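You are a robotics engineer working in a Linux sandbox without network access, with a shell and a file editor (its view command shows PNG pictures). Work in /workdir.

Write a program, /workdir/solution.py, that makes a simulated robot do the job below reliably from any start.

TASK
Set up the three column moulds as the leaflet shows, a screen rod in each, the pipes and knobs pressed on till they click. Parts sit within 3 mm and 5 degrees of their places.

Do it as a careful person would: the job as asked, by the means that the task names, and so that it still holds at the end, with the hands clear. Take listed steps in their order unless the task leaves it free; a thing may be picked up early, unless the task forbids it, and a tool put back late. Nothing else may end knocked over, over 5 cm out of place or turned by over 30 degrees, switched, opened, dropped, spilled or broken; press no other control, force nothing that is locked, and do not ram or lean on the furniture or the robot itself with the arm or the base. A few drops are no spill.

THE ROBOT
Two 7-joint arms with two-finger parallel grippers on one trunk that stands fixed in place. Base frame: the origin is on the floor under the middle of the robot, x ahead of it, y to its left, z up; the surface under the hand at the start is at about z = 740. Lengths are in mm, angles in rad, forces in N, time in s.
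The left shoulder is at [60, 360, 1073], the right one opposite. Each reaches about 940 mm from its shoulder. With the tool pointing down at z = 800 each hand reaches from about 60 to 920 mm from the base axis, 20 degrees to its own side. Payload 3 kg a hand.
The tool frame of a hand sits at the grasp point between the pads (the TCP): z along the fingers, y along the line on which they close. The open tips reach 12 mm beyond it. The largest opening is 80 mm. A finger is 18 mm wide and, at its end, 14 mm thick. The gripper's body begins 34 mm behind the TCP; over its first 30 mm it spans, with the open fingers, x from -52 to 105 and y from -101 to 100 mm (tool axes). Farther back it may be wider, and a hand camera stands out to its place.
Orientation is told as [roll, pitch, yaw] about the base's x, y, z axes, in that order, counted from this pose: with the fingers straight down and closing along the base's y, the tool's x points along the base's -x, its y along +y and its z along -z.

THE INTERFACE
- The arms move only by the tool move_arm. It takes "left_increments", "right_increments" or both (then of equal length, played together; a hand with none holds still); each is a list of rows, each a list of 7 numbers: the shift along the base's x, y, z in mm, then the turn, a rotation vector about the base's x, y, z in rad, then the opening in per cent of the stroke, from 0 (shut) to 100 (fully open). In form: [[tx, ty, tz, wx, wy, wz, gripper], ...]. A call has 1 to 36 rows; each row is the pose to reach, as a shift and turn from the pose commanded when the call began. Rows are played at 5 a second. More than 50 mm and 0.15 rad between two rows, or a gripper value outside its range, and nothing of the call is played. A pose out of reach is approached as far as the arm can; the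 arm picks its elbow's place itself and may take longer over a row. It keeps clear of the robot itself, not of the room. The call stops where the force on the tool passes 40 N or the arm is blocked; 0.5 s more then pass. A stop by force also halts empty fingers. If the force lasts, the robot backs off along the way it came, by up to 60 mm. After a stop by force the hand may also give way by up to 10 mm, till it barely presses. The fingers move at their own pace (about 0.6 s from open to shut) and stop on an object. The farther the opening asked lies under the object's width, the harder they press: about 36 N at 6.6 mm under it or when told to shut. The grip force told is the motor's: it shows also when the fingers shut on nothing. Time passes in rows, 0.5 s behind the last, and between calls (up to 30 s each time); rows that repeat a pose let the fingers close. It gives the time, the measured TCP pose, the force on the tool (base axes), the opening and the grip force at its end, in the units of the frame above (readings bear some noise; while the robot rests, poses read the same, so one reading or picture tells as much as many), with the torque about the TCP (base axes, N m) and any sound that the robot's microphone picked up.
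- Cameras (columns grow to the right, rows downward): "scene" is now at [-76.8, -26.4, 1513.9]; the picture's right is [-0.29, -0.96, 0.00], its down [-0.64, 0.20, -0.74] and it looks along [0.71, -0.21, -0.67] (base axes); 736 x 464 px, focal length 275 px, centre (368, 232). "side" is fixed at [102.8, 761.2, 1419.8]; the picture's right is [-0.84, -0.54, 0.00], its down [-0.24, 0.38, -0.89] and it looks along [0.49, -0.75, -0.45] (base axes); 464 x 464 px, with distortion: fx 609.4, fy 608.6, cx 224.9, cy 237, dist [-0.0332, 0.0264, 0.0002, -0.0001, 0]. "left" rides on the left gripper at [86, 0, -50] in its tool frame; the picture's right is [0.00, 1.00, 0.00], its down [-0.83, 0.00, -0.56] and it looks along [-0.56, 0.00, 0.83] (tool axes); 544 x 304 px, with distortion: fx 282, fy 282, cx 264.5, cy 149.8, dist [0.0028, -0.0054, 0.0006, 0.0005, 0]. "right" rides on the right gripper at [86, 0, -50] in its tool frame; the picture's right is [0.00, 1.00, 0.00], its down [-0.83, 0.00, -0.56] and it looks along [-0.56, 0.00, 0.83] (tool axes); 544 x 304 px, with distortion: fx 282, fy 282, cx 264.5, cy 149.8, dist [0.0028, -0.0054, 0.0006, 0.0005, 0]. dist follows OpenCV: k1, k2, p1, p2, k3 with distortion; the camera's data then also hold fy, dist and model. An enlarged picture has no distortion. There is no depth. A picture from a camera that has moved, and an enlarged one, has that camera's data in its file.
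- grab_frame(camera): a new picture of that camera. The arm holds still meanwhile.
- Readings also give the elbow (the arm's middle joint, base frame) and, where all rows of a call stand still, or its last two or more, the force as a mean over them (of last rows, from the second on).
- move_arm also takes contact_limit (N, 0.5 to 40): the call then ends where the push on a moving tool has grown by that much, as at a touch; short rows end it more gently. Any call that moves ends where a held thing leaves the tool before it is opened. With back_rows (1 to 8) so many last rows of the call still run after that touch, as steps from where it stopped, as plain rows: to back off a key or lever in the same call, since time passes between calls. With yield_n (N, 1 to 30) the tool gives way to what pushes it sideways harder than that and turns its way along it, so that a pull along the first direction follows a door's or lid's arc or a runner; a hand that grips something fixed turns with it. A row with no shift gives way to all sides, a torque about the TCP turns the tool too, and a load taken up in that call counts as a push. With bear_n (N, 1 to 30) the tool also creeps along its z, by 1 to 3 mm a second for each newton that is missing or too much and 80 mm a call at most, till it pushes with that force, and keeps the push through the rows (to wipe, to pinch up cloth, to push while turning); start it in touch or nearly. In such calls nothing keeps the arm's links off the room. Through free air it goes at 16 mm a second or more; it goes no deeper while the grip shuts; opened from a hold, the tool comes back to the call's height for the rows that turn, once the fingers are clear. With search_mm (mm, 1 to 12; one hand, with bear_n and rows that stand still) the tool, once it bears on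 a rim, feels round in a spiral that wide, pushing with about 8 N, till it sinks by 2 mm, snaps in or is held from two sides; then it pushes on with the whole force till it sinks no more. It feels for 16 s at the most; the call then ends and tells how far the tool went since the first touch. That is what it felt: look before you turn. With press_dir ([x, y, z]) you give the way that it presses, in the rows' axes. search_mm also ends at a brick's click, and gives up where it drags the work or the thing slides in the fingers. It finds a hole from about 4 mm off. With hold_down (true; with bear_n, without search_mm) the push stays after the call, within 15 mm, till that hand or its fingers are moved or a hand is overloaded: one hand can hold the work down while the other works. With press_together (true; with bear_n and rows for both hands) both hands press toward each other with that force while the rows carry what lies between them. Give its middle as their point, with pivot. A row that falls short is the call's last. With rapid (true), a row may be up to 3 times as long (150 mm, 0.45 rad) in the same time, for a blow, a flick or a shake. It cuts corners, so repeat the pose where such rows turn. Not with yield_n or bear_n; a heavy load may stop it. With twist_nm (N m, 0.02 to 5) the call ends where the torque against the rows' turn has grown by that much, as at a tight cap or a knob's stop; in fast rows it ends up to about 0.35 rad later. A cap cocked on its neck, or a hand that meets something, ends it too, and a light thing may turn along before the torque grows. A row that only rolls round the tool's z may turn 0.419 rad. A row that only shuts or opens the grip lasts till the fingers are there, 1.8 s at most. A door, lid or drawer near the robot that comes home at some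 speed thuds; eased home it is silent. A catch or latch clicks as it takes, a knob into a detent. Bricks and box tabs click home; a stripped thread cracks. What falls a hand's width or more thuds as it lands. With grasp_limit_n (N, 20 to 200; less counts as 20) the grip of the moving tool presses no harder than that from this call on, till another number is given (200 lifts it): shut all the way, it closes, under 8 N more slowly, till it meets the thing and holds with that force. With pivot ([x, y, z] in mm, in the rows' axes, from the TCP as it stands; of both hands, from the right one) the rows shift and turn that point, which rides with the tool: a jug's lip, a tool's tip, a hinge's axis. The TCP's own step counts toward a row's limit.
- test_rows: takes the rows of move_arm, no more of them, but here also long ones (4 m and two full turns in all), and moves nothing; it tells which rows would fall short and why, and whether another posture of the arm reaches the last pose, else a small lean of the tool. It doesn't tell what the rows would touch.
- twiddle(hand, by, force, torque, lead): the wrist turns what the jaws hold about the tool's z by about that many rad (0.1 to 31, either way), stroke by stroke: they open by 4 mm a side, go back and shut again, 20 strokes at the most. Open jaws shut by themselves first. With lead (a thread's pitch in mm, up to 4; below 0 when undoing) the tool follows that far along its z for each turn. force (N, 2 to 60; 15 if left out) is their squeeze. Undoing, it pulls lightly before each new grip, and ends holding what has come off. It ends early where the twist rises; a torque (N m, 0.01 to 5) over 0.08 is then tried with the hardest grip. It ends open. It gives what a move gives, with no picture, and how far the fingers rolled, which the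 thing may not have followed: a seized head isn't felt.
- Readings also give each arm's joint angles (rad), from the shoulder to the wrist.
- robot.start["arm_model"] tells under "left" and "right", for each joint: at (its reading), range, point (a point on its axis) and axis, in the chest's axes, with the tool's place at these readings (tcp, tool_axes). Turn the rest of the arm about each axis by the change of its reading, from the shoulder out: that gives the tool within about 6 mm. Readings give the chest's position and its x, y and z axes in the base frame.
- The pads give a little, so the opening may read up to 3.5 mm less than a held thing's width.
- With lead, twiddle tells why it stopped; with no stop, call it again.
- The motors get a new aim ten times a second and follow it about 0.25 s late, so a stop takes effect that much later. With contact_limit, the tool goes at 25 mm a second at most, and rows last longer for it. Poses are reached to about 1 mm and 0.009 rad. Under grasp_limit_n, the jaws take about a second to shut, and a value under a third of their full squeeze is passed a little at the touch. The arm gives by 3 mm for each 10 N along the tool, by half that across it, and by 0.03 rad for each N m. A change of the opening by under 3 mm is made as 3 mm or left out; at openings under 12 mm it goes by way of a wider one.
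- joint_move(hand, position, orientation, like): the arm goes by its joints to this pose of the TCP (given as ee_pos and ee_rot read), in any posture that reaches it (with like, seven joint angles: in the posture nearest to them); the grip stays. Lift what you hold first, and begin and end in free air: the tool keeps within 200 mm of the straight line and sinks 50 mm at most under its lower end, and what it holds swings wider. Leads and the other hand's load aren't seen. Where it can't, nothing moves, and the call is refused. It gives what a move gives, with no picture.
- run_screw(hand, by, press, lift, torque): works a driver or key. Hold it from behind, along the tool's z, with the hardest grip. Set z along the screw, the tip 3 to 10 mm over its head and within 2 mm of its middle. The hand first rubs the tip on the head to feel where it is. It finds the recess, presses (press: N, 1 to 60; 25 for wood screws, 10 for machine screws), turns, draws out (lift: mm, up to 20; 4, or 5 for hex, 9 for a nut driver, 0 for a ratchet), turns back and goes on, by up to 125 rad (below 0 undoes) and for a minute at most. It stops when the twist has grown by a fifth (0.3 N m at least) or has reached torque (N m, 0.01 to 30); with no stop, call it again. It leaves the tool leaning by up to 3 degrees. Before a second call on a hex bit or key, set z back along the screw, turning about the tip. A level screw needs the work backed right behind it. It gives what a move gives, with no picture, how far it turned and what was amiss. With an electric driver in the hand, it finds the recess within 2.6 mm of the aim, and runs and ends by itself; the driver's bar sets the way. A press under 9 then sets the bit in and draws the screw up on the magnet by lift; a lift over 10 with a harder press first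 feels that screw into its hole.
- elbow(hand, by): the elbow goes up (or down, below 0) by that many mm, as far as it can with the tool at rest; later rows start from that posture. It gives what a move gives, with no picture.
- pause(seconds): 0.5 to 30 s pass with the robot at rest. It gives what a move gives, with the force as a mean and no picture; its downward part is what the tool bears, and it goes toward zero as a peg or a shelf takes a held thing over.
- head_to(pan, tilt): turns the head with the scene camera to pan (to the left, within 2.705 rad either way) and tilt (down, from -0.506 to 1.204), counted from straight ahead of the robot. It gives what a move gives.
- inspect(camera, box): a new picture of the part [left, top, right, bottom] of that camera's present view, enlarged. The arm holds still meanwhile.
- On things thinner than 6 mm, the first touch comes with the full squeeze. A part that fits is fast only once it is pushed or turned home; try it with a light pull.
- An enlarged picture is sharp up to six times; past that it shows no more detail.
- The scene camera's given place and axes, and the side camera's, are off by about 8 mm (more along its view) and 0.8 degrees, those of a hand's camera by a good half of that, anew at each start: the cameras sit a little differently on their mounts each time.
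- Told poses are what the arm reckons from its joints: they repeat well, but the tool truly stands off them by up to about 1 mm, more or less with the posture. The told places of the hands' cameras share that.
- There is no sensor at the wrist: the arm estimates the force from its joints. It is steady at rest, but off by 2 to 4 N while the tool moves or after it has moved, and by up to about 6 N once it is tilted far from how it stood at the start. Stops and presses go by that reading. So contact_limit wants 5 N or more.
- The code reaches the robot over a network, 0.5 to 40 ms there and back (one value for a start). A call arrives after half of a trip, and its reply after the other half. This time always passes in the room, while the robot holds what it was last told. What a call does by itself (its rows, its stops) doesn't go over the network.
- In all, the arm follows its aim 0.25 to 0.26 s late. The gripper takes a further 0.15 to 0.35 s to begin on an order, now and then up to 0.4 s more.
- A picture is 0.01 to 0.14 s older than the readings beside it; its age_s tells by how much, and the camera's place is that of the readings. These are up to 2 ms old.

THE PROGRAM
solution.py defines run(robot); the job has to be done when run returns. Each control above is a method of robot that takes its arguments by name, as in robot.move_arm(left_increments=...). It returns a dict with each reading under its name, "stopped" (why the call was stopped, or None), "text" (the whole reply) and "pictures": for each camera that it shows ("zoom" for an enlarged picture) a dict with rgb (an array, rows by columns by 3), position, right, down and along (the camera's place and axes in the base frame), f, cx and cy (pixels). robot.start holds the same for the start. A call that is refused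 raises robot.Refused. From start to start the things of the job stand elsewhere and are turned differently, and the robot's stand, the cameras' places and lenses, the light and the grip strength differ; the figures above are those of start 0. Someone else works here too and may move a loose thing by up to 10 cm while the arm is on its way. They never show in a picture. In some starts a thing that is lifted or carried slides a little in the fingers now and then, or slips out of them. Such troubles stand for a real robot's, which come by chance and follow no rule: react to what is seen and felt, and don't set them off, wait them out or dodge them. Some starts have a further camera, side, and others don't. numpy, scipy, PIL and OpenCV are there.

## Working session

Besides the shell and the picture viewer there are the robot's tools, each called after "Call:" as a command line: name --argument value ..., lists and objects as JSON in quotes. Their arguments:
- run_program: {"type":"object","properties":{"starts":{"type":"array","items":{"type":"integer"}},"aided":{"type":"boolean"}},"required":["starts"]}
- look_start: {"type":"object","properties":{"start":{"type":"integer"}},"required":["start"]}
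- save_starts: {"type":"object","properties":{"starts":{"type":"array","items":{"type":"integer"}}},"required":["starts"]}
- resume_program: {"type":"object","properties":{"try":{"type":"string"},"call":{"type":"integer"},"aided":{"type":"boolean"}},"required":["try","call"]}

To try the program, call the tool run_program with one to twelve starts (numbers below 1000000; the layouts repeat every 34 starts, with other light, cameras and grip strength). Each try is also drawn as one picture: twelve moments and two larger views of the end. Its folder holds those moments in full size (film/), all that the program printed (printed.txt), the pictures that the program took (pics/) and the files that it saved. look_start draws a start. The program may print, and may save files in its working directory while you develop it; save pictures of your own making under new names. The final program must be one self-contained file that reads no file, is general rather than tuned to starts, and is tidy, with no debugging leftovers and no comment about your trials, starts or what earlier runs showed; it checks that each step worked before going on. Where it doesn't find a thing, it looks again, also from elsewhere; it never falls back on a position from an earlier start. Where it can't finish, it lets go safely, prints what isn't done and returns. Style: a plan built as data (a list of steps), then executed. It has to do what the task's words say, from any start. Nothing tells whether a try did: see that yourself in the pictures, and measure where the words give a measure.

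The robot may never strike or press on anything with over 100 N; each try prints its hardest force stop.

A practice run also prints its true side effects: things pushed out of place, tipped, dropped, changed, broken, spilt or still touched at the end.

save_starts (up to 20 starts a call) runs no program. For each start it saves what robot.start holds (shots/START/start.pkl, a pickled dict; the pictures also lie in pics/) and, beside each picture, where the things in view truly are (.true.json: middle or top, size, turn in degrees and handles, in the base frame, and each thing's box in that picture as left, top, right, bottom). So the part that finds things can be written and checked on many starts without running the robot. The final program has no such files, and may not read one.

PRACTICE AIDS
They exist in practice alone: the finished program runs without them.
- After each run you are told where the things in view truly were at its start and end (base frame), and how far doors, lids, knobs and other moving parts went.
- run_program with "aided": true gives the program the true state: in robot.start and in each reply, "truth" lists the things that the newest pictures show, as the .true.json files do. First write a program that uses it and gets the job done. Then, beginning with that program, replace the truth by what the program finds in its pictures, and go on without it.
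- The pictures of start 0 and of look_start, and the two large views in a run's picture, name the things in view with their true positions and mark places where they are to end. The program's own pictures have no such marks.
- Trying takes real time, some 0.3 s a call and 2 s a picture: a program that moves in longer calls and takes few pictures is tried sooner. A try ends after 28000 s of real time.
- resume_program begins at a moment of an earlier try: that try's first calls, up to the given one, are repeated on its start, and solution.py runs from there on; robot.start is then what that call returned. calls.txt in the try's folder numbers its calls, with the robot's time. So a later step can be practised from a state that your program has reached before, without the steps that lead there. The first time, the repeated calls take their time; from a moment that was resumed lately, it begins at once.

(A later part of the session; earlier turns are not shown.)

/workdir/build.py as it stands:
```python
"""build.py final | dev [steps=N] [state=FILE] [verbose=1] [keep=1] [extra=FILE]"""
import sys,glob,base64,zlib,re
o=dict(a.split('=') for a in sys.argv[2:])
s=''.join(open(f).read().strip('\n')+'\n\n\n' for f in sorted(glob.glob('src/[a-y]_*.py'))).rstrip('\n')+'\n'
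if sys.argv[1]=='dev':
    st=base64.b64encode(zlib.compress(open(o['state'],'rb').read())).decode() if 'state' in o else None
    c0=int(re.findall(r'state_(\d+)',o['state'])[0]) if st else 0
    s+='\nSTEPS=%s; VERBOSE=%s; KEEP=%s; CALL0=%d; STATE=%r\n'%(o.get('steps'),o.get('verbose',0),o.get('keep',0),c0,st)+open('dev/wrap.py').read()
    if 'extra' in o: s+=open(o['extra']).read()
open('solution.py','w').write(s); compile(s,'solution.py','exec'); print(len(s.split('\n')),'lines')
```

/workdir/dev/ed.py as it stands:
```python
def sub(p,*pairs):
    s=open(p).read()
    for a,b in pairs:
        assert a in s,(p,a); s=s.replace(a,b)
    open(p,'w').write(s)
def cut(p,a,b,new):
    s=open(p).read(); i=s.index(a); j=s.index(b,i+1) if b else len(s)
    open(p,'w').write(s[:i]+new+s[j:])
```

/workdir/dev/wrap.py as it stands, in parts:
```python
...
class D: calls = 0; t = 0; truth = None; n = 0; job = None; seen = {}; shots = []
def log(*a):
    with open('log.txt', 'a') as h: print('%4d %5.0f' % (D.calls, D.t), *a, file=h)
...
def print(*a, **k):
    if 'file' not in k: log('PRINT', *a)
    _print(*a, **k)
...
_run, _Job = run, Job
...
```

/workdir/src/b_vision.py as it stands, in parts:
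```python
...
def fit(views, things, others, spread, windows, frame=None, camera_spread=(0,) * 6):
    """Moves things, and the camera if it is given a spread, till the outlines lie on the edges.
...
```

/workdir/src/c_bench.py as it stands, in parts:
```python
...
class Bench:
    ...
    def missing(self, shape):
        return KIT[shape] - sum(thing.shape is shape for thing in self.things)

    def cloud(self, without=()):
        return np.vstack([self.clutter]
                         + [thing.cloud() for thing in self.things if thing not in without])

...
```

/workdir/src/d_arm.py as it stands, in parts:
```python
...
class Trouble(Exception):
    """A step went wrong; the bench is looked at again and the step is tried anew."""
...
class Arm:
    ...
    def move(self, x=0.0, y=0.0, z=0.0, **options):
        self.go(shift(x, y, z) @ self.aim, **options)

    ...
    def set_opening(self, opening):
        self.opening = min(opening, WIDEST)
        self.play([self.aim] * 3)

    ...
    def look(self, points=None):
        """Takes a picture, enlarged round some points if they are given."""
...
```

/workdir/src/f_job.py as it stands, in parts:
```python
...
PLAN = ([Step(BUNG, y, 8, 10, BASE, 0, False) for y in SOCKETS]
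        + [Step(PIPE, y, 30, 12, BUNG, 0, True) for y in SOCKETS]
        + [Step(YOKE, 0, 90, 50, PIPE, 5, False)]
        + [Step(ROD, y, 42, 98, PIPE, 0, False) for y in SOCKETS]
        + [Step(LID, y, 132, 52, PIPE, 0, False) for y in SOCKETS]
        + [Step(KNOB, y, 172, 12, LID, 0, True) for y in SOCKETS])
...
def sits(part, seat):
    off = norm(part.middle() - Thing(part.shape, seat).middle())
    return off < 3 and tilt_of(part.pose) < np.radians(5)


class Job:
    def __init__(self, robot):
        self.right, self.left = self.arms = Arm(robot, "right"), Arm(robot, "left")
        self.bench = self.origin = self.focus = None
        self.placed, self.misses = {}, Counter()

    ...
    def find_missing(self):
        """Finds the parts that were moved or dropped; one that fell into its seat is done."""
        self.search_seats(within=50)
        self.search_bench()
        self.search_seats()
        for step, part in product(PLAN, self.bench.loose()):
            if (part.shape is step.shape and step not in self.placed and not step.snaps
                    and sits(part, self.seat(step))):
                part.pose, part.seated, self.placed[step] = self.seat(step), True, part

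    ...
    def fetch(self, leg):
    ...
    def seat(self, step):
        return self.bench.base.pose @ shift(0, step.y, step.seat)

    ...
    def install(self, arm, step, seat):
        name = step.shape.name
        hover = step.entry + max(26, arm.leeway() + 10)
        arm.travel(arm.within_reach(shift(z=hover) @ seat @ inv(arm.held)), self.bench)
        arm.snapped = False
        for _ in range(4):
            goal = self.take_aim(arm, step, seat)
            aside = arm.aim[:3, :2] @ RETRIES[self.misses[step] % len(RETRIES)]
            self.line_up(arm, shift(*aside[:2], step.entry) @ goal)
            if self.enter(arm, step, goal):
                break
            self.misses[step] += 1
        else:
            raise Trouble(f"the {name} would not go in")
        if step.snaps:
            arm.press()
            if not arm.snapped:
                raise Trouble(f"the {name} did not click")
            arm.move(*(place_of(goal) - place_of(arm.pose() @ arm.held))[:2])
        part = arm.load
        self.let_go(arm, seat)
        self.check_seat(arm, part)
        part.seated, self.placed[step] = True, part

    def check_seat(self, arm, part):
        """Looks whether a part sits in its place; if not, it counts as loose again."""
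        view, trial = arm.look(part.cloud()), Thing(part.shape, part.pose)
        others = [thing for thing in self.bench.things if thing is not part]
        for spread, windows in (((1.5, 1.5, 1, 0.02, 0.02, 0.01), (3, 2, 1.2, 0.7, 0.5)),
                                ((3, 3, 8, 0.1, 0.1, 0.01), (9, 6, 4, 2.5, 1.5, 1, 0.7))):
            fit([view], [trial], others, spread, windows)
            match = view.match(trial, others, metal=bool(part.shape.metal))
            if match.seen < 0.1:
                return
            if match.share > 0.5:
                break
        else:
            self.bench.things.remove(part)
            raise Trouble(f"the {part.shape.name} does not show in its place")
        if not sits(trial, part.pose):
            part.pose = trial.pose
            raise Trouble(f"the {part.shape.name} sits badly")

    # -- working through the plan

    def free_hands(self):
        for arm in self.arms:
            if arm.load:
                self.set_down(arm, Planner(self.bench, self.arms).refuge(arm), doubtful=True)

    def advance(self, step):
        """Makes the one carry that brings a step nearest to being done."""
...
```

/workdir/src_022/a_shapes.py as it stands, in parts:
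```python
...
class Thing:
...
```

```bash
cd /workdir && grep -h "RAISE\|PRINT\|identify\|missing\|!.*orce" runs/024_*/log.txt | cut -c1-220; grep -h " elbow" runs/024_start44/log.txt | cut -c1-100; grep -h "inhand" runs/024_start38/log.txt | cut -c1-150
```

```text
  23    29 survey cpu 8 base [ 824.34 -309.56  740.  ] [0. 0. 1.] cam [ 3.41  0.27 -5.93] [-4. -1. -0.] missing []
 355   518 PRINT END placed 16 real 916 s cpu 34
  23    30 survey cpu 9 base [ 822.97 -310.26  740.  ] [ 0.  0. -0.] cam [-1.39 -3.11 -1.66] [1. 5. 6.] missing []
 266   410 PRINT Trying again, as the lid left the fingers.
 266   410    missing ['lid'] focus [ 745.25 -649.59  832.44]
 274   420    identify lid True [ 735.36 -631.7   750.  ] tilt 0 head 0 rate 0.88 3 true[737.0, -631.0, 750.0] tilt 0 d=[-1.64 -0.7   0.  ] cpu 1
 274   420    still missing [] adopted 0
 373   549 PRINT END placed 16 real 951 s cpu 31
  23    28 survey cpu 8 base [ 825.17 -308.34  740.  ] [0. 0. 1.] cam [-2.61  0.29 -0.22] [-1.  1.  2.] missing []
 360   522 PRINT END placed 16 real 913 s cpu 30
   3     4     elbow [ 132.  -354.  1392.1] sunk 0 swivel 0
   5     6     elbow [ 322.9 -347.  1266.8] sunk 0 swivel -1
   7     9     elbow [ 313.9 -380.1 1277.2] sunk 2 swivel -9
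   9    12     elbow [ 248.9 -345.  1339. ] sunk 0 swivel 0
  11    15     elbow [ 312.1 -308.9 1274.9] sunk 2 swivel 10
  13    18     elbow [ 293.  -415.2 1295. ] sunk 0 swivel 4
  15    20     elbow [ 154. -396. 1384.] sunk 0 swivel 1
  17    22     elbow [ 121.  -353.9 1394. ] sunk 0 swivel 0
  19    24     elbow [ 181.8 -303.9 1371.1] sunk 0 swivel -3
  21    26     elbow [ 279.2 -208.2 1261.9] sunk 3 swivel -13
  23    28     elbow [ 285.1 -291.  1299. ] sunk 2 swivel -8
  40    59     elbow [ 351.1 -354.  1222. ] sunk 5 swivel -15
  58    94     elbow [ -19.   383.  1388.9] sunk 2 swivel 7
  60    97     elbow [ 187.1  296.  1366.9] sunk 0 swivel 2
  62    99     elbow [ 264.8  272.9 1311.9] sunk 1 swivel 5
  77   129     elbow [  54.2 -356.1 1399.9] sunk 0 swivel 0
  94   154     elbow [ 335.8 -415.  1239. ] sunk 11 swivel -21
 117   183     elbow [ 363.  -337.9 1193.9] sunk 4 swivel -17
 140   211     elbow [ 358.9 -372.  1204. ] sunk 4 swivel -16
 163   240     elbow [ 344.9 -463.  1194. ] sunk 13 swivel -27
 177   262     elbow [ 266.  -308.  1320.7] sunk 2 swivel -7
 195   291     elbow [ 358.  -373.  1206.1] sunk 4 swivel -16
 210   317     elbow [ 354.  -316.9 1207.9] sunk 0 swivel -5
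 226   343     elbow [ 350.  -351.  1223.8] sunk 1 swivel -6
 241   368     elbow [ 350.  -375.9 1223.2] sunk 0 swivel -3
 258   392     elbow [ 336.  -359.  1247.9] sunk 4 swivel -12
 276   418     elbow [ 330. -390. 1255.] sunk 4 swivel -12
 294   443     elbow [ 328.2 -333.8 1256.8] sunk 1 swivel 7
 316   469     elbow [ 353.  -314.9 1211. ] sunk 0 swivel -3
 338   495     elbow [ 348.1 -342.2 1224.8] sunk 0 swivel -1
  32    54    inhand [0.32 1.64 0.46] [8. 4. 0.] 0.56 1.00 true[824.0, -230.0, 801.0] tilt 1 d=[-0.54  0.95  0.46]
  49    80    inhand [ 0.73 -0.96  0.33] [ 2. -1.  1.] 0.50 1.00 true[824.0, -311.0, 801.0] tilt 0 d=[-0.24 -0.3  -0.18]
  72   120    inhand [-0.35  1.18 -0.22] [ 3.  8. -4.] 0.53 1.00 true[600.0, 56.0, 792.0] tilt 0 d=[-0.21  1.07 -0.12]
  87   150    inhand [-1.04 -0.9   0.63] [ 2. -3.  0.] 0.67 0.95 true[824.0, -390.0, 801.0] tilt 0 d=[-2.17 -0.31  0.83]
 104   173    inhand [ 0.82 -0.77  1.27] [-3.  9.  1.] 0.29 1.00 true[825.0, -230.0, 873.0] tilt 0 d=[-0.13 -0.36  1.27]
 126   202    inhand [0.69 0.23 2.07] [5. 7. 2.] 0.34 0.99 true[824.0, -309.0, 873.0] tilt 0 d=[-0.06 -0.83  1.57]
 150   231    inhand [-0.78 -0.87  1.28] [-8. 18.  1.] 0.27 1.00 true[823.0, -390.0, 873.0] tilt 1 d=[0.01 0.07 0.77]
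 172   258    inhand [ 0.22 -1.31  0.34] [-6. 12. -2.] 0.56 0.99 true[673.0, -160.0, 777.0] tilt 0 d=[-0.25 -0.53  0.46]
 186   280    inhand [ 1.23 -0.55  0.28] [-6.  1. -1.] 0.50 0.98 true[823.0, -310.0, 911.0] tilt 0 d=[ 0.9  -0.31  0.38]
 202   310    inhand [-0.23 -1.4   0.17] [-4.  6. -0.] 1.00 0.97 true[824.0, -230.0, 997.0] tilt 1 d=[-0.32 -0.2   0.08]
 217   335    inhand [-0.97 -0.78  0.53] [-1. 10. -2.] 1.00 1.00 true[824.0, -310.0, 997.0] tilt 0 d=[-0.78 -0.21  0.32]
 232   360    inhand [-0.88 -1.01  0.65] [-4.  8.  2.] 1.00 1.00 true[823.0, -389.0, 996.0] tilt 0 d=[-0.5  -0.7   0.86]
 250   388    inhand [ 1.1  -0.89 -5.52] [ 22. -23.   1.] 0.78 0.99 true[824.0, -231.0, 954.0] tilt 2 d=[0.03 0.14 0.18]
 283   435    inhand [ 1.3  -1.05  0.54] [-4.  0.  0.] 0.72 0.95 true[824.0, -310.0, 960.0] tilt 0 d=[ 0.15 -0.03  0.74]
 300   459    inhand [-0.83 -1.55  0.04] [ 6. -1.  0.] 0.74 0.88 true[824.0, -389.0, 960.0] tilt 0 d=[-1.39 -1.15  0.34]
 317   484    inhand [ 0.58 -1.58  0.84] [  1. -11.  -1.] 0.26 1.00 true[824.0, -230.0, 965.0] tilt 0 d=[-0.42 -1.09  0.24]
 338   509    inhand [ 0.52 -1.53  0.82] [  1. -10.  -0.] 0.29 1.00 true[823.0, -310.0, 965.0] tilt 0 d=[ 0.27 -0.93 -0.07]
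 359   533    inhand [ 0.19 -1.45  0.27] [-1. -8. -1.] 0.27 1.00 true[824.0, -390.0, 964.0] tilt 0 d=[-0.36 -1.33  0.37]
```

```bash
cd /workdir && for s in 36 38 44; do echo $s $(grep -c "  aim " runs/024_start$s/log.txt) $(grep -c "lined" runs/024_start$s/log.txt); grep -h "let go" runs/024_start$s/log.txt | cut -c12-110; done
cat > dev/x_drop.py <<'EOF'

_aim = _Job.take_aim
def drop_aim(s, arm, step, seat):
    goal = _aim(s, arm, step, seat); k = PLAN.index(step)
    D.dropped = getattr(D, 'dropped', set())
    if k in DROPS and k not in D.dropped:
        D.dropped.add(k); log('== DROP', step.shape.name, DROPS[k])
        if DROPS[k] is not None: arm.move(*DROPS[k])
        arm.set_opening(arm.hold.width + 6); arm.robot.pause(seconds=1); arm.load = None
        raise Trouble('it was dropped')
    return goal
_Job.take_aim = drop_aim
DROPS = {0: None, 2: (5, 4, 0), 3: None, 6: None, 7: None, 9: (4, 0, 0), 10: None, 13: (0, 0, -15)}
EOF
python build.py dev extra=dev/x_drop.py
```

```text
36 16 16
   let go F [-2.  -1.8  3. ] foot [ 0.19 -0.35  0.06] tilt 3 w 42.5
   let go F [0.4 0.  2.6] foot [ 0.1   0.25 -0.27] tilt 3 w 42.5
   let go F [-1.1 -1.6  3.6] tcp [647.8 -89.  835.6] w 49.2
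   let go F [-1.4 -0.4  4.1] foot [0.7  0.07 0.06] tilt 3 w 42.9
   let go F [2.7 0.2 3.8] foot [ 0.03 -0.32  1.25] tilt 8 w 48.8
   let go F [ 1.8 -0.3  2.7] foot [0.16 0.23 1.18] tilt 16 w 49.6
   let go F [ 0.  -0.7  3. ] foot [0.03 0.03 0.73] tilt 6 w 49.2
   let go F [-0.6 -1.2  0.8] tcp [703.7 -88.1 756.4] w 29.6
   let go F [-0.2  0.5 -0.3] foot [0.48 0.98 4.86] tilt 5 w 63.6
   let go F [-0.7 -0.8  4.3] foot [-0.67 -0.25  0.33] tilt 4 w 5.2
   let go F [ 0.2 -1.4  2.5] foot [-0.08 -0.5  -0.29] tilt 4 w 5.2
   let go F [0.1 0.1 3.6] foot [-0.42 -0.06  0.11] tilt 6 w 5.2
   let go F [-0.9 -0.4  4.9] foot [0.14 0.65 0.65] tilt 4 w 54.8
   let go F [-0.9 -0.7  3.4] foot [ 0.34 -0.16  0.42] tilt 3 w 55.1
   let go F [-1.1 -0.8  4.7] foot [ 0.98 -0.    0.39] tilt 2 w 53.3
   let go F [-0.7 -0.1  2.7] foot [ 0.55 -0.09  0.2 ] tilt 4 w 21.1
   let go F [ 0.  -0.7  3.9] foot [-0.13 -0.42  1.26] tilt 8 w 21.8
   let go F [ 0.2 -1.   3.4] foot [-0.02 -0.08  0.98] tilt 2 w 21.1
38 16 16
   let go F [-0.5 -1.9  3.6] foot [0.86 0.09 0.35] tilt 3 w 42.6
   let go F [-0.8 -1.4  2.6] foot [ 0.29 -0.17 -0.17] tilt 0 w 42.9
   let go F [-1.4 -1.2  1.5] tcp [600.7  55.  779.3] w 42.6
   let go F [-0.7  0.6  1.4] foot [-0.06 -0.07  0.23] tilt 2 w 42.4
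   let go F [2.3 2.  1.4] foot [0.51 0.21 1.18] tilt 4 w 48.9
   let go F [0.5 0.2 2.6] foot [ 0.35 -0.07  1.97] tilt 4 w 48.6
   let go F [0.  1.1 3. ] foot [-0.18  0.14  1.03] tilt 4 w 49.1
   let go F [-0.9 -1.5 -0.4] tcp [ 650.65 -124.29  754.84] w 29.4
   let go F [-0.9 -2.2  0.4] foot [0.07 0.52 4.6 ] tilt 5 w 63.7
   let go F [-1.4  1.   2.1] foot [-0.2   0.42 -0.07] tilt 6 w 5.2
   let go F [-0.6 -1.   1.9] foot [-0.    0.02  0.17] tilt 3 w 5.2
   let go F [ 0.5 -0.5  3.7] foot [0.78 0.14 0.28] tilt 2 w 5.2
   let go F [-0.6 -0.5  5. ] foot [-0.11 -0.06  0.25] tilt 6 w 52.8
   let go F [-0.9 -0.4  5.5] foot [-0.02  0.5   0.52] tilt 6 w 54.3
   let go F [ 0.4 -1.1  3.1] foot [ 0.24 -0.44  0.47] tilt 3 w 54.3
   let go F [-0.6 -0.4  2.3] foot [0.2  0.27 0.91] tilt 12 w 21.3
   let go F [ 0.7 -0.6  2.2] foot [-0.01  0.26  0.72] tilt 11 w 22.1
   let go F [-1.4 -1.3  2.4] foot [-0.2   0.35  0.14] tilt 1 w 21.8
44 16 16
   let go F [0.6 0.2 1.1] foot [ 0.26 -0.47  0.09] tilt 5 w 42.9
   let go F [1.9 1.7 5.6] foot [ 0.54 -0.43  0.38] tilt 7 w 42.4
   let go F [-1.2  1.8  3.3] tcp [598.    7.9 779.6] w 42.4
   let go F [-1.4  0.3  4.6] foot [0.56 0.19 0.43] tilt 1 w 42.9
   let go F [2.9 0.7 1.6] foot [0.32 0.36 0.51] tilt 6 w 49.1
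   let go F [1.  2.  3.3] foot [0.2  0.12 1.27] tilt 5 w 48.6
   let go F [ 0.1 -0.4  1.8] foot [-0.09  0.17  1.1 ] tilt 2 w 49.1
   let go F [ 0.3  0.  -0.4] tcp [ 651.1  -124.73  754.6 ] w 29.4
   let go F [ 0.2  0.7 -0.1] foot [ 0.64 -0.06  4.21] tilt 5 w 63.7
   let go F [-0.2  0.2  3.8] foot [-0.51 -0.33  0.31] tilt 2 w 5.4
   let go F [-0.1 -0.2  4.1] foot [-0.48 -0.05 -0.17] tilt 3 w 5.4
   let go F [ 1.4 -0.9  3.6] foot [ 0.15  0.27 -0.14] tilt 0 w 5.4
   let go F [-1.1 -1.4  3.1] foot [ 0.82 -0.64 -0.  ] tilt 0 w 53.7
   let go F [-1.2 -1.1  3.3] foot [0.35 0.5  0.55] tilt 2 w 54.5
   let go F [-0.9 -0.4  4.2] foot [ 0.49 -0.7   0.24] tilt 1 w 53.7
   let go F [1.2 0.4 3.2] foot [-0.58 -0.31  0.46] tilt 0 w 21.3
   let go F [ 0.6 -0.6  2.4] foot [-0.12  0.16  0.54] tilt 6 w 21.9
   let go F [1.8 1.1 2.2] foot [-0.32 -0.09  0.  ] tilt 6 w 21.9
1941 lines
```

Call:
run_program --starts '[37,39]' --aided true

```text
start 37: the program ran to its end; ended at 338 s after 223 calls; force stops 0; side effects: none; picture: runs/025_start37/film.png
truly, at the start (base frame, mm): foot bung middle [621.0, 18.0, 757.0], turned -122.0 degrees; flower screen rod middle [639.0, -537.0, 811.0], turned -75.0 degrees; guide lid middle [637.0, -656.0, 750.0], turned -93.0 degrees; foot bung middle [731.0, -13.0, 757.0], turned -92.0 degrees; flower screen rod middle [635.0, -460.0, 811.0], turned -82.0 degrees; guide lid middle [726.0, -616.0, 750.0], turned -77.0 degrees; foot bung middle [859.0, -7.0, 757.0], turned -108.0 degrees; flower screen rod middle [807.0, -536.0, 811.0], turned -116.0 degrees; guide lid middle [825.0, -623.0, 750.0], turned -81.0 degrees; pipe yoke middle [736.0, -308.0, 745.0], turned -89.0 degrees; mould pipe middle [627.0, -83.0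, 795.0], turned -9.0 degrees; pull knob middle [670.0, -193.0, 751.0], turned -5.0 degrees; mould pipe middle [737.0, -108.0, 795.0], turned 27.0 degrees; pull knob middle [591.0, -214.0, 751.0], turned -3.0 degrees; mould pipe middle [840.0, -121.0, 795.0], turned 5.0 degrees; pull knob middle [639.0, -369.0, 751.0], turned -23.0 degrees
truly, at the end (base frame, mm): foot bung middle [825.0, -231.0, 765.0], turned -138.0 degrees; flower screen rod middle [639.0, -537.0, 811.0], turned -75.0 degrees; guide lid middle [637.0, -656.0, 750.0], turned -93.0 degrees; foot bung middle [825.0, -310.0, 765.0], turned -114.0 degrees; flower screen rod middle [635.0, -460.0, 811.0], turned -82.0 degrees; guide lid middle [726.0, -616.0, 750.0], turned -77.0 degrees; foot bung middle [824.0, -390.0, 765.0], turned -135.0 degrees; flower screen rod middle [807.0, -536.0, 811.0], turned -116.0 degrees; guide lid middle [825.0, -623.0, 750.0], turned -81.0 degrees; pipe yoke middle [827.0, -310.0, 877.0], turned -90.0 degrees; mould pipe middle [825.0, -231.0, 825.0], turned 14.0 degrees; pull knob middle [670.0, -193.0, 751.0], turned -5.0 degrees; mould pipe middle [825.0, -310.0, 825.0], turned 82.0 degrees; pull knob middle [591.0, -214.0, 751.0], turned -3.0 degrees; mould pipe middle [824.0, -391.0, 825.0], turned 14.0 degrees; pull knob middle [639.0, -369.0, 751.0], turned -23.0 degrees
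Trying again, as it was dropped.
Trying again, as it was dropped.
Trying again, as it was dropped.
Trying again, as it was dropped.
Giving up, as no yoke was found within reach.
Not done: the yoke at +0 mm along the base.
Not done: the rod at +80 mm along the base.
Not done: the rod at +0 mm along the base.
Not done: the rod at -80 mm along the base.
Not done: the lid at +80 mm along the base.
Not done: the lid at +0 mm along the base.
Not done: the lid at -80 mm along the base.
Not done: the knob at +80 mm along the base.
Not done: the knob at +0 mm along the base.
Not done: the knob at -80 mm along the base.
END placed 6 real 695 s cpu 31

start 39: the program ran to its end; ended at 451 s after 291 calls; force stops 0; side effects: none; picture: runs/025_start39/film.png
truly, at the start (base frame, mm): foot bung middle [657.0, -25.0, 757.0], turned -95.0 degrees; flower screen rod middle [656.0, -547.0, 811.0], turned -91.0 degrees; guide lid middle [606.0, -636.0, 750.0], turned -102.0 degrees; foot bung middle [735.0, 16.0, 757.0], turned -98.0 degrees; flower screen rod middle [753.0, -513.0, 811.0], turned -111.0 degrees; guide lid middle [732.0, -618.0, 750.0], turned -103.0 degrees; foot bung middle [833.0, -8.0, 757.0], turned -70.0 degrees; flower screen rod middle [849.0, -498.0, 811.0], turned -105.0 degrees; guide lid middle [838.0, -613.0, 750.0], turned -73.0 degrees; pipe yoke middle [700.0, -328.0, 745.0], turned -91.0 degrees; mould pipe middle [667.0, -106.0, 795.0], turned 7.0 degrees; pull knob middle [622.0, -205.0, 751.0], turned -1.0 degrees; mould pipe middle [758.0, -94.0, 795.0], turned 6.0 degrees; pull knob middle [623.0, -263.0, 751.0], turned 37.0 degrees; mould pipe middle [849.0, -103.0, 795.0], turned 4.0 degrees; pull knob middle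 [597.0, -341.0, 751.0], turned -1.0 degrees
truly, at the end (base frame, mm): foot bung middle [824.0, -230.0, 765.0], turned 12.0 degrees; flower screen rod middle [824.0, -229.0, 853.0], turned -68.0 degrees; guide lid middle [606.0, -636.0, 750.0], turned -102.0 degrees; foot bung middle [825.0, -309.0, 765.0], turned 12.0 degrees; flower screen rod middle [825.0, -309.0, 853.0], turned -102.0 degrees; guide lid middle [732.0, -618.0, 750.0], turned -103.0 degrees; foot bung middle [826.0, -389.0, 765.0], turned -99.0 degrees; flower screen rod middle [771.0, -347.0, 752.0], turned -178.0 degrees; guide lid middle [838.0, -613.0, 750.0], turned -73.0 degrees; pipe yoke middle [825.0, -310.0, 835.0], turned -90.0 degrees; mould pipe middle [824.0, -230.0, 825.0], turned 36.0 degrees; pull knob middle [622.0, -205.0, 751.0], turned -1.0 degrees; mould pipe middle [825.0, -309.0, 825.0], turned 47.0 degrees; pull knob middle [623.0, -263.0, 751.0], turned 37.0 degrees; mould pipe middle [826.0, -389.0, 825.0], turned 18.0 degrees; pull knob middle [597.0, -341.0, 751.0], turned -1.0 degrees
Trying again, as it was dropped.
Trying again, as it was dropped.
Trying again, as it was dropped.
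Trying again, as it was dropped.
Trying again, as it was dropped.
Trying again, as it was dropped.
Giving up, as no rod was found within reach.
Not done: the rod at -80 mm along the base.
Not done: the lid at +80 mm along the base.
Not done: the lid at +0 mm along the base.
Not done: the lid at -80 mm along the base.
Not done: the knob at +80 mm along the base.
Not done: the knob at +0 mm along the base.
Not done: the knob at -80 mm along the base.
END placed 9 real 984 s cpu 43
```

```bash
cd /workdir && for s in 37 39; do echo == $s; grep -h "DROP\|RAISE\|PRINT\|identify\|missing\|!.*orce\|fetch\|tilted\|righting" runs/025_start$s/log.txt | grep -v "Not done" | cut -c1-200; done; ls runs/025_start37/*ident* runs/025_start39/*ident*
```

```text
== 37
  23    30 survey cpu 8 base [ 824.79 -310.82  740.  ] [ 0.  0. -1.] cam [ 0.91 -4.27  1.63] [1. 7. 0.] missing []
  23    30 fetch right bung [620.86  17.15] lean 0.17 hold 44 0.0 final cost 47
  32    52 == DROP bung None
  34    56 PRINT Trying again, as it was dropped.
  34    56    missing ['bung'] focus [ 825.6 -230.   821.6]
  40    64    identify bung True [ 824.98 -230.93  765.36] tilt 1 head 135 rate 0.95 3 true[825.0, -230.0, 765.0] tilt 0 d=[-0.02 -0.93  0.36] cpu 0
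  40    64    still missing [] adopted 1
  40    64 fetch right bung [730.61 -13.99] lean 0.00 hold 44 0.0 final cost 36
  57    90 fetch left bung [858.69  -8.09] lean 0.60 hold 44 2 [ 624. -280.] cost 148
  75   125 fetch right bung [ 624. -280.] lean 0.32 hold 44 0.0 final cost 30
  86   147 == DROP bung (5, 4, 0)
  89   151 PRINT Trying again, as it was dropped.
  89   151    missing ['bung'] focus [ 830.1 -386.9  821.9]
  95   158    identify bung True [ 824.56 -391.49  765.04] tilt 1 head 138 rate 0.93 3 true[824.0, -391.0, 765.0] tilt 0 d=[ 0.56 -0.49  0.04] cpu 0
  95   158    still missing [] adopted 1
  95   158 fetch right pipe [627.03 -84.28] lean 0.00 hold 50 0.0 final cost 2
 104   172 == DROP pipe None
 106   175 PRINT Trying again, as it was dropped.
 106   175    missing ['pipe'] focus [ 825.5 -230.9  913.4]
 112   183    identify pipe True [ 825.25 -230.66  825.8 ] tilt 0 head 129 rate 0.91 3 true[825.0, -230.0, 826.0] tilt 0 d=[ 0.25 -0.66 -0.2 ] cpu 2
 112   183    still missing [] adopted 0
 112   183 fetch right pipe [ 825.31 -230.74] lean 0.00 hold 50 0.0 [ 624. -112.] cost 54
 123   202 fetch right pipe [ 624. -112.] lean 0.00 hold 50 0.0 final cost 2
 146   228 fetch right pipe [ 736.38 -109.07] lean 0.00 hold 50 0.0 final cost 4
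 169   257 fetch right pipe [ 839.15 -121.76] lean 0.17 hold 50 0.0 final cost 16
 192   285 fetch right yoke [ 735.82 -309.22] lean 0.17 hold 31 0.0 [ 696. -112.] cost 114
 205   306 fetch right yoke [ 696. -112.] lean 0.00 hold 66 0.0 final cost 53
 214   320 == DROP yoke None
 216   323 PRINT Trying again, as it was dropped.
 216   323    missing ['yoke'] focus [ 824.8 -311.4  920.1]
 222   332    identify yoke True [ 826.34 -310.8   876.9 ] tilt 20 head 2 rate 0.90 3 true[827.0, -310.0, 877.0] tilt 20 d=[-0.66 -0.8  -0.1 ] cpu 3
 222   332    still missing [] adopted 0
 222   332       tilted pipe yoke [827.0, -310.0, 877.0] 20
 222   332 PRINT Giving up, as no yoke was found within reach.
 223   338 PRINT END placed 6 real 695 s cpu 31
== 39
  23    30 survey cpu 8 base [ 824.45 -309.05  740.  ] [ 0.  0. -1.] cam [-0.8   0.7   1.45] [-2. -4. -3.] missing []
  23    30 fetch right bung [656.74 -24.23] lean 0.32 hold 44 0.0 final cost 47
  32    56 == DROP bung None
  34    59 PRINT Trying again, as it was dropped.
  34    59    missing ['bung'] focus [ 824.4 -228.9  822.5]
  40    67    identify bung True [ 825.26 -230.15  765.56] tilt 1 head 173 rate 0.95 3 true[826.0, -231.0, 765.0] tilt 0 d=[-0.74  0.85  0.56] cpu 0
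  40    67    still missing [] adopted 1
  40    67 fetch right bung [734.86  16.38] lean 0.00 hold 44 0.0 final cost 35
  57    97 fetch right pipe [758.03 -92.9 ] lean 0.00 hold 50 0.0 [648.   8.] cost 137
  70   119 fetch right bung [832.89  -6.61] lean 0.47 hold 44 0.0 final cost 64
  79   135 == DROP bung (5, 4, 0)
  82   139 PRINT Trying again, as it was dropped.
  82   139    missing ['bung'] focus [ 829.8 -385.6  822.7]
  88   147    identify bung True [ 825.06 -388.58  765.18] tilt 1 head 150 rate 0.94 3 true[826.0, -389.0, 765.0] tilt 0 d=[-0.94  0.42  0.18] cpu 0
  88   147    still missing [] adopted 1
  88   147 fetch right pipe [648.   8.] lean 0.00 hold 50 0.0 final cost 2
  97   161 == DROP pipe None
  99   164 PRINT Trying again, as it was dropped.
  99   164    missing ['pipe'] focus [ 824.5 -229.   913.6]
 105   171    identify pipe True [ 825.22 -229.35  825.79] tilt 0 head 92 rate 0.92 3 true[826.0, -230.0, 826.0] tilt 0 d=[-0.78  0.65 -0.21] cpu 2
 105   171    still missing [] adopted 0
 105   171 fetch right pipe [ 825.23 -229.49] lean 0.00 hold 50 0.0 [744. -64.] cost 53
 116   191 fetch right pipe [ 666.15 -104.76] lean 0.00 hold 50 0.0 final cost 2
 139   217 fetch right pipe [744.18 -64.08] lean 0.00 hold 50 0.0 final cost 3
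 162   244 fetch right pipe [ 848.81 -102.58] lean 0.17 hold 50 0.0 final cost 17
 185   271 fetch right yoke [ 699.99 -327.34] lean 0.00 hold 31 0.0 [ 672. -112.] cost 106
 198   292 fetch right yoke [ 672. -112.] lean 0.00 hold 66 0.0 final cost 53
 207   307 == DROP yoke None
 209   310 PRINT Trying again, as it was dropped.
 209   310    missing ['yoke'] focus [ 824.3 -310.   919.7]
 215   318    identify yoke True [ 821.66 -308.73  877.79] tilt 24 head -178 rate 0.85 3 true[822.0, -310.0, 878.0] tilt 24 d=[-0.34  1.27 -0.21] cpu 4
 215   318    still missing [] adopted 0
 215   318       tilted pipe yoke [822.0, -310.0, 878.0] 24
 215   318 fetch right yoke [ 823.7  -308.67] lean 0.00 hold 66 0.0 [720. -64.] cost 68
 226   341 fetch right yoke [720. -64.] lean 0.00 hold 66 0.0 final cost 50
 244   368 fetch right rod [ 656.45 -543.87] lean 0.00 hold 6 0.0 final cost 20
 251   382 == DROP rod None
 253   386 PRINT Trying again, as it was dropped.
 253   386    missing ['rod'] focus [ 825.2 -228.5 1044.1]
 259   392    identify rod True [ 823.59 -228.78  852.81] tilt 0 head 16 rate 0.95 3 true[824.0, -229.0, 853.0] tilt 0 d=[-0.41  0.22 -0.19] cpu 1
 259   392    still missing [] adopted 1
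 259   392 fetch right rod [ 753.06 -512.41] lean 0.00 hold 6 0.0 final cost 20
 274   418 fetch right rod [ 851.19 -496.36] lean 0.17 hold 6 0.0 final cost 28
 281   431 == DROP rod (4, 0, 0)
 284   435 PRINT Trying again, as it was dropped.
 284   435    missing ['rod'] focus [ 828.4 -389.8 1045. ]
 290   441    identify rod True [ 770.   -344.69  751.29] tilt 98 head -84 rate 0.88 3 true[771.0, -347.0, 752.0] tilt 98 d=[-1.    2.31 -0.71] cpu 3
 290   441    still missing [] adopted 0
 290   441       tilted flower screen rod [771.0, -347.0, 752.0] 98
 290   441    righting rod 98 None cpu 2
 290   441    righting rod 98 None cpu 2
 290   441 PRINT Giving up, as no rod was found within reach.
 291   452 PRINT END placed 9 real 984 s cpu 43
runs/025_start37/v0040_ident.jpg
runs/025_start37/v0095_ident.jpg
runs/025_start37/v0112_ident.jpg
runs/025_start37/v0222_ident.jpg
runs/025_start39/v0040_ident.jpg
runs/025_start39/v0088_ident.jpg
runs/025_start39/v0105_ident.jpg
runs/025_start39/v0215_ident.jpg
runs/025_start39/v0259_ident.jpg
runs/025_start39/v0290_ident.jpg
```

View /workdir/runs/025_start39/film.png

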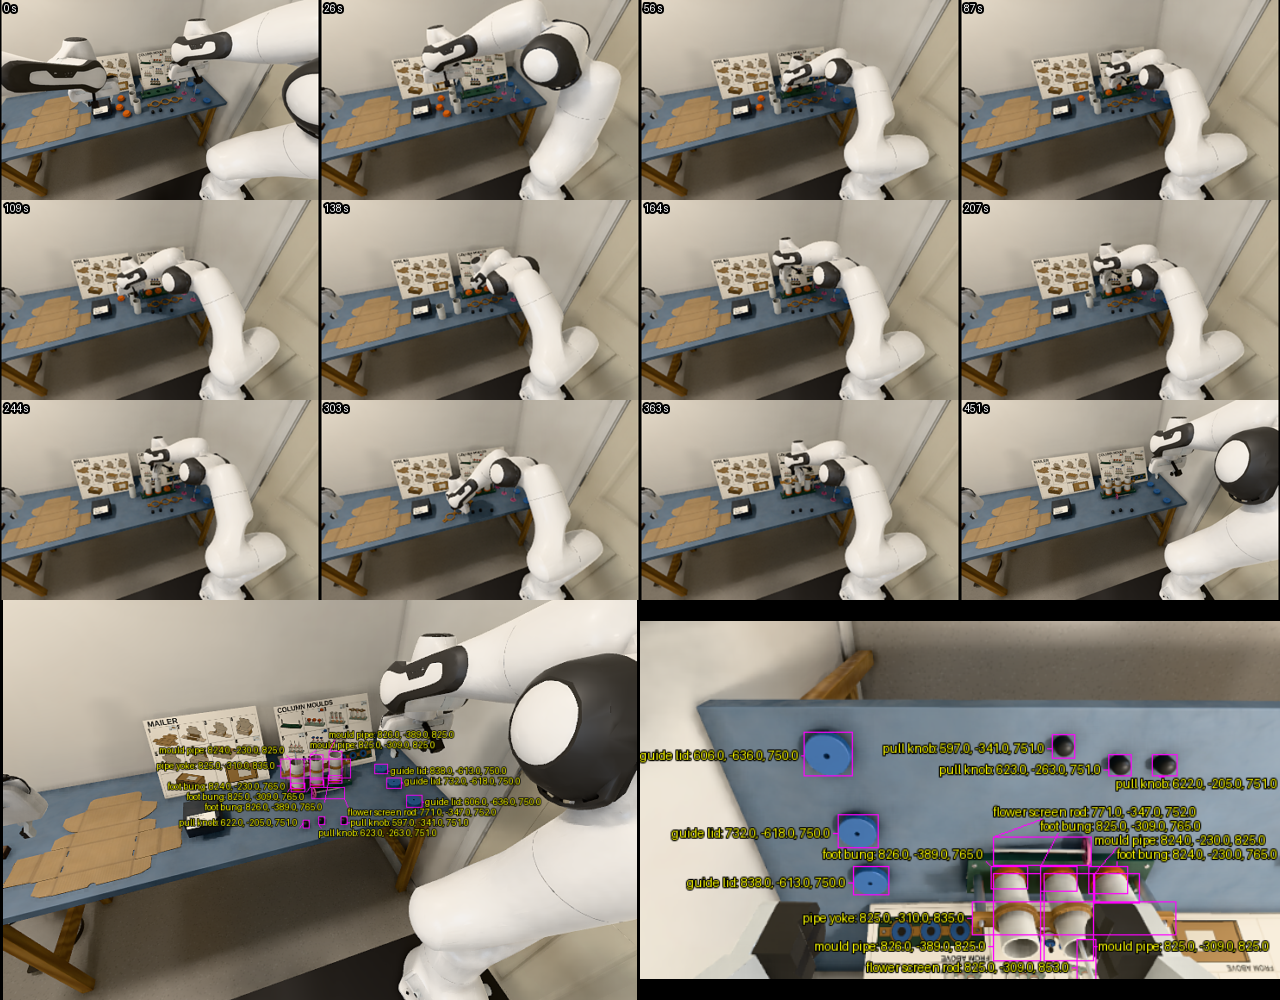

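```bash
cd /workdir && python - <<'EOF'
import glob,re
for f in sorted(glob.glob('runs/*/log.txt')):
    L=open(f).read().split('\n'); held=None; fetch=None
    for i,l in enumerate(L):
        if ' fetch ' in l: fetch=l
        if '   held' in l: held=l
        if 'left the fingers' in l and 'PRINT' in l and held:
            ng=[x for x in L[max(0,i-3):i] if 'NOGRIP' in x]
            idn=[x for x in L[i:i+14] if 'identify' in x]
            print(f[5:-8],'dt',int(l.split()[1])-int(held.split()[1]),fetch[11:45],'|',ng and ng[-1][ng[-1].find('tcp') if 'tcp' in ng[-1] else ng[-1].find('foot'):][:32],'|',idn and idn[0][23:80])
EOF
ls -d runs/*/log.txt | wc -l
```

```text
010_start2 dt 3 fetch right bung [838.42  -3.79] l | tcp [835.5 -90.5 936.2] w 13.3 | []
010_start2 dt 3 fetch right bung [838.42  -3.79] l | tcp [835.5 -90.5 936.2] w 13.3 | []
012_start1 dt 3 fetch right bung [734.42   3.98] l | tcp [747.  -38.2 935.6] w 0.0 | []
012_start1 dt 1 fetch right lid [ 838.9  -605.77]  | tcp [ 840.3 -606.   828.4] w 0.2 | []
012_start10 dt 2 fetch right bung [600.  32.] lean  | tcp [597.5  30.8 924.3] w 0.0 | []
012_start10 dt 1 fetch right pipe [610.68 -98.06] l | tcp [610.1 -97.6 908.6] w 37.7 | []
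012_start2 dt 2 fetch right bung [838.3  -3. ] lea | tcp [838.4  -2.5 889.6] w 0.0 | []
022_start44 dt 7 fetch right bung [629.91  17.83] l | foot [-0.26 -0.4  19.99] tilt 8  | []
022_start49 dt 3 fetch right lid [ 635.38 -588.38]  | tcp [ 669.2  -526.    952.13] w  | lid True [ 630.12 -599.16  750.  ] tilt 0 head 0 rate 0.9
022_start50 dt 2 fetch right pipe [ 713.9  -103.29] | tcp [ 712.3 -102.9  917.8] w 39. | pipe True [ 711.96 -102.77  795.  ] tilt 0 head 0 rate 0.
024_start38 dt 2 fetch right lid [ 744.81 -647.72]  | tcp [ 745.25 -649.59  832.44] w  | lid True [ 735.36 -631.7   750.  ] tilt 0 head 0 rate 0.8
52
```

```bash
cd /workdir && grep "== STEP 10" runs/024_start44/log.txt; sed -i 's/^DROPS = .*/DROPS = {10: None, 11: (2, 1, 0), 13: (0, 0, -15), 14: None, 15: None}/' dev/x_drop.py && python build.py dev extra=dev/x_drop.py state=runs/024_start44/state_0241.pkl
```

```text
 241   368 == STEP 10 lid 80.0
1941 lines
```

Call:
resume_program --try "024_start44" --call 241 --aided true

```text
start 44: the program ran to its end; ended at 646 s after 207 calls; force stops 0; side effects: none; picture: runs/026_start44/film.png
truly, at the start (base frame, mm): foot bung middle [630.0, 16.0, 757.0], turned -69.0 degrees; flower screen rod middle [611.0, -507.0, 811.0], turned -104.0 degrees; guide lid middle [752.0, -692.0, 750.0], turned -95.0 degrees; foot bung middle [724.0, -31.0, 757.0], turned -88.0 degrees; flower screen rod middle [640.0, -438.0, 811.0], turned -109.0 degrees; guide lid middle [655.0, -600.0, 750.0], turned -60.0 degrees; foot bung middle [868.0, 18.0, 757.0], turned -82.0 degrees; flower screen rod middle [756.0, -501.0, 811.0], turned -104.0 degrees; guide lid middle [833.0, -630.0, 750.0], turned -111.0 degrees; pipe yoke middle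 [723.0, -308.0, 745.0], turned -89.0 degrees; mould pipe middle [612.0, -98.0, 795.0], turned 6.0 degrees; pull knob middle [589.0, -265.0, 751.0], turned -24.0 degrees; mould pipe middle [735.0, -109.0, 795.0], turned -16.0 degrees; pull knob middle [645.0, -233.0, 751.0], turned -12.0 degrees; mould pipe middle [869.0, -63.0, 795.0], turned -32.0 degrees; pull knob middle [622.0, -329.0, 751.0], turned 17.0 degrees
truly, at the end (base frame, mm): foot bung middle [825.0, -230.0, 765.0], turned -72.0 degrees; flower screen rod middle [825.0, -390.0, 853.0], turned -89.0 degrees; guide lid middle [826.0, -389.0, 882.0], turned -81.0 degrees; foot bung middle [825.0, -311.0, 765.0], turned -65.0 degrees; flower screen rod middle [824.0, -311.0, 853.0], turned -123.0 degrees; guide lid middle [825.0, -311.0, 882.0], turned -2.0 degrees; foot bung middle [826.0, -390.0, 765.0], turned -1.0 degrees; flower screen rod middle [824.0, -230.0, 853.0], turned -103.0 degrees; guide lid middle [825.0, -230.0, 882.0], turned -65.0 degrees; pipe yoke middle [826.0, -310.0, 835.0], turned -90.0 degrees; mould pipe middle [825.0, -230.0, 825.0], turned 31.0 degrees; pull knob middle [824.0, -311.0, 923.0], turned -31.0 degrees; mould pipe middle [825.0, -311.0, 825.0], turned 33.0 degrees; pull knob middle [824.0, -230.0, 923.0], turned -17.0 degrees; mould pipe middle [826.0, -390.0, 825.0], turned 26.0 degrees; pull knob middle [825.0, -390.0, 923.0], turned 22.0 degrees
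Trying again, as it was dropped.
Trying again, as it was dropped.
Trying again, as it was dropped.
Trying again, as it was dropped.
Trying again, as it was dropped.
END placed 16 real 495 s cpu 12
```

```bash
cd /workdir && grep -h "DROP\|RAISE\|PRINT\|identify\|missing\|!.*orce\|fetch\|tilted\|righting\|press" runs/026_start44/log.txt | cut -c1-200
```

```text
 241     0 fetch right lid [ 834.  -628.7] lean 0.32 hold 56 0.0 final cost 33
 250   382 == DROP lid None
 252   385 PRINT Trying again, as it was dropped.
 252   385    missing ['lid'] focus [ 825.2  -228.53  974.8 ]
 258   392    identify lid True [ 824.41 -229.18  882.16] tilt 1 head 15 rate 0.96 3 true[824.0, -231.0, 882.0] tilt 0 d=[0.41 1.82 0.16] cpu 1
 258   392    still missing [] adopted 1
 258   392 fetch right lid [ 655.54 -598.26] lean 0.32 hold 56 0.0 final cost 33
 267   408 == DROP lid (2, 1, 0)
 270   412 PRINT Trying again, as it was dropped.
 270   412    missing ['lid'] focus [ 826.9  -307.63  976.2 ]
 276   420    identify lid True [ 825.29 -309.02  882.2 ] tilt 1 head -12 rate 0.96 3 true[825.0, -311.0, 882.0] tilt 0 d=[0.29 1.98 0.2 ] cpu 1
 276   420    still missing [] adopted 1
 276   420 fetch right lid [ 753.39 -690.49] lean 0.32 hold 56 0.0 final cost 34
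 294   446 fetch right knob [ 644.73 -230.81] lean 0.00 hold 23 0.0 final cost 6
 303   460 == DROP knob (0, 0, -15)
 306   464 PRINT Trying again, as it was dropped.
 306   464    missing ['knob'] focus [ 824.8  -228.53  952.7 ]
 312   470    identify knob True [ 824.33 -228.48  924.99] tilt 1 head -175 rate 0.94 3 true[824.0, -230.0, 925.0] tilt 0 d=[ 0.33  1.52 -0.01] cpu 0
 312   470    still missing [] adopted 0
 312   470 fetch right knob [ 824.55 -228.46] lean 0.00 hold 23 0.0 [ 672. -208.] cost 56
 324   490 fetch right knob [ 672. -208.] lean 0.00 hold 23 0.0 final cost 6
 342   510    press [10, 14, 18, 1] True F [0.8 0.5 1. ] foot [0.91 0.28 0.55] tilt 7 w 21.3
 346   514 fetch right knob [ 622.15 -328.06] lean 0.00 hold 23 0.0 final cost 7
 355   526 == DROP knob None
 357   529 PRINT Trying again, as it was dropped.
 357   529    missing ['knob'] focus [ 825.3  -308.93  968.7 ]
 363   535    identify knob True [ 824.37 -309.39  924.99] tilt 1 head 176 rate 0.95 3 true[824.0, -311.0, 924.0] tilt 0 d=[0.37 1.61 0.99] cpu 0
 363   535    still missing [] adopted 0
 363   535 fetch right knob [ 824.63 -309.41] lean 0.00 hold 23 0.0 [ 696. -232.] cost 57
 375   555 fetch right knob [ 588.58 -263.85] lean 0.00 hold 23 0.0 final cost 6
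 392   575    press [11, 15, 3] True F [1.1 0.7 2.8] foot [ 0.19 -0.3   0.53] tilt 4 w 21.9
 396   579 fetch right knob [ 697.22 -231.56] lean 0.00 hold 23 0.0 final cost 6
 405   591 == DROP knob None
 407   594 PRINT Trying again, as it was dropped.
 407   594    missing ['knob'] focus [ 825.1  -388.63  968.6 ]
 413   600    identify knob True [ 825.61 -387.61  924.98] tilt 2 head 62 rate 0.90 3 true[825.0, -389.0, 924.0] tilt 0 d=[0.61 1.39 0.98] cpu 0
 413   600    still missing [] adopted 0
 413   600 fetch right knob [ 825.45 -387.91] lean 0.00 hold 23 0.0 [ 672. -376.] cost 57
 425   620 fetch right knob [ 672. -376.] lean 0.00 hold 23 0.0 final cost 6
 443   640    press [9, 15, 19, 3] True F [ 1.4 -0.2  2.6] foot [-0.29  0.03  0.09] tilt 5 w 21.3
 448   646 PRINT END placed 16 real 495 s cpu 12
```

```bash
cd /workdir && cat > /tmp/e3.py <<'EOF'
import sys; sys.path.insert(0,'dev')
from ed import *
cut('src/f_job.py','    def check_seat(','    # -- working through','''    def check_seat(self, arm, part):
        """Looks whether a part sits in its place; if it does not seem to, it counts as missing."""
        view, trial = arm.look(part.cloud()), Thing(part.shape, part.pose)
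        others = [thing for thing in self.bench.things if thing is not part]
        fit([view], [trial], others, (1.5, 1.5, 1, 0.02, 0.02, 0.01), (3, 2, 1.2, 0.7, 0.5))
        match = view.match(trial, others, metal=bool(part.shape.metal))
        if match.seen > 0.1 and not (match.share > 0.5 and sits(trial, part.pose)):
            self.bench.things.remove(part)
            raise Trouble(f"the {part.shape.name} does not show in its place")

''')
sub('src/f_job.py',
 ('self.placed, self.misses = {}, Counter()','self.placed, self.clicked, self.misses = {}, set(), Counter()'),
 ('''            if (part.shape is step.shape and step not in self.placed and not step.snaps
                    and sits(part, self.seat(step))):''','''            if (part.shape is step.shape and step not in self.placed
                    and (step in self.clicked or not step.snaps) and sits(part, self.seat(step))):'''),
 ('''                raise Trouble(f"the {name} did not click")
''','''                raise Trouble(f"the {name} did not click")
            self.clicked.add(step)
'''),
 ('"""Finds the parts that were moved or dropped; one that fell into its seat is done."""','"""Finds the parts that were moved or dropped, and counts those in their seats as placed."""'))
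EOF
python /tmp/e3.py; awk 'length>100' src/*.py; python build.py dev
```

```text
1920 lines
```

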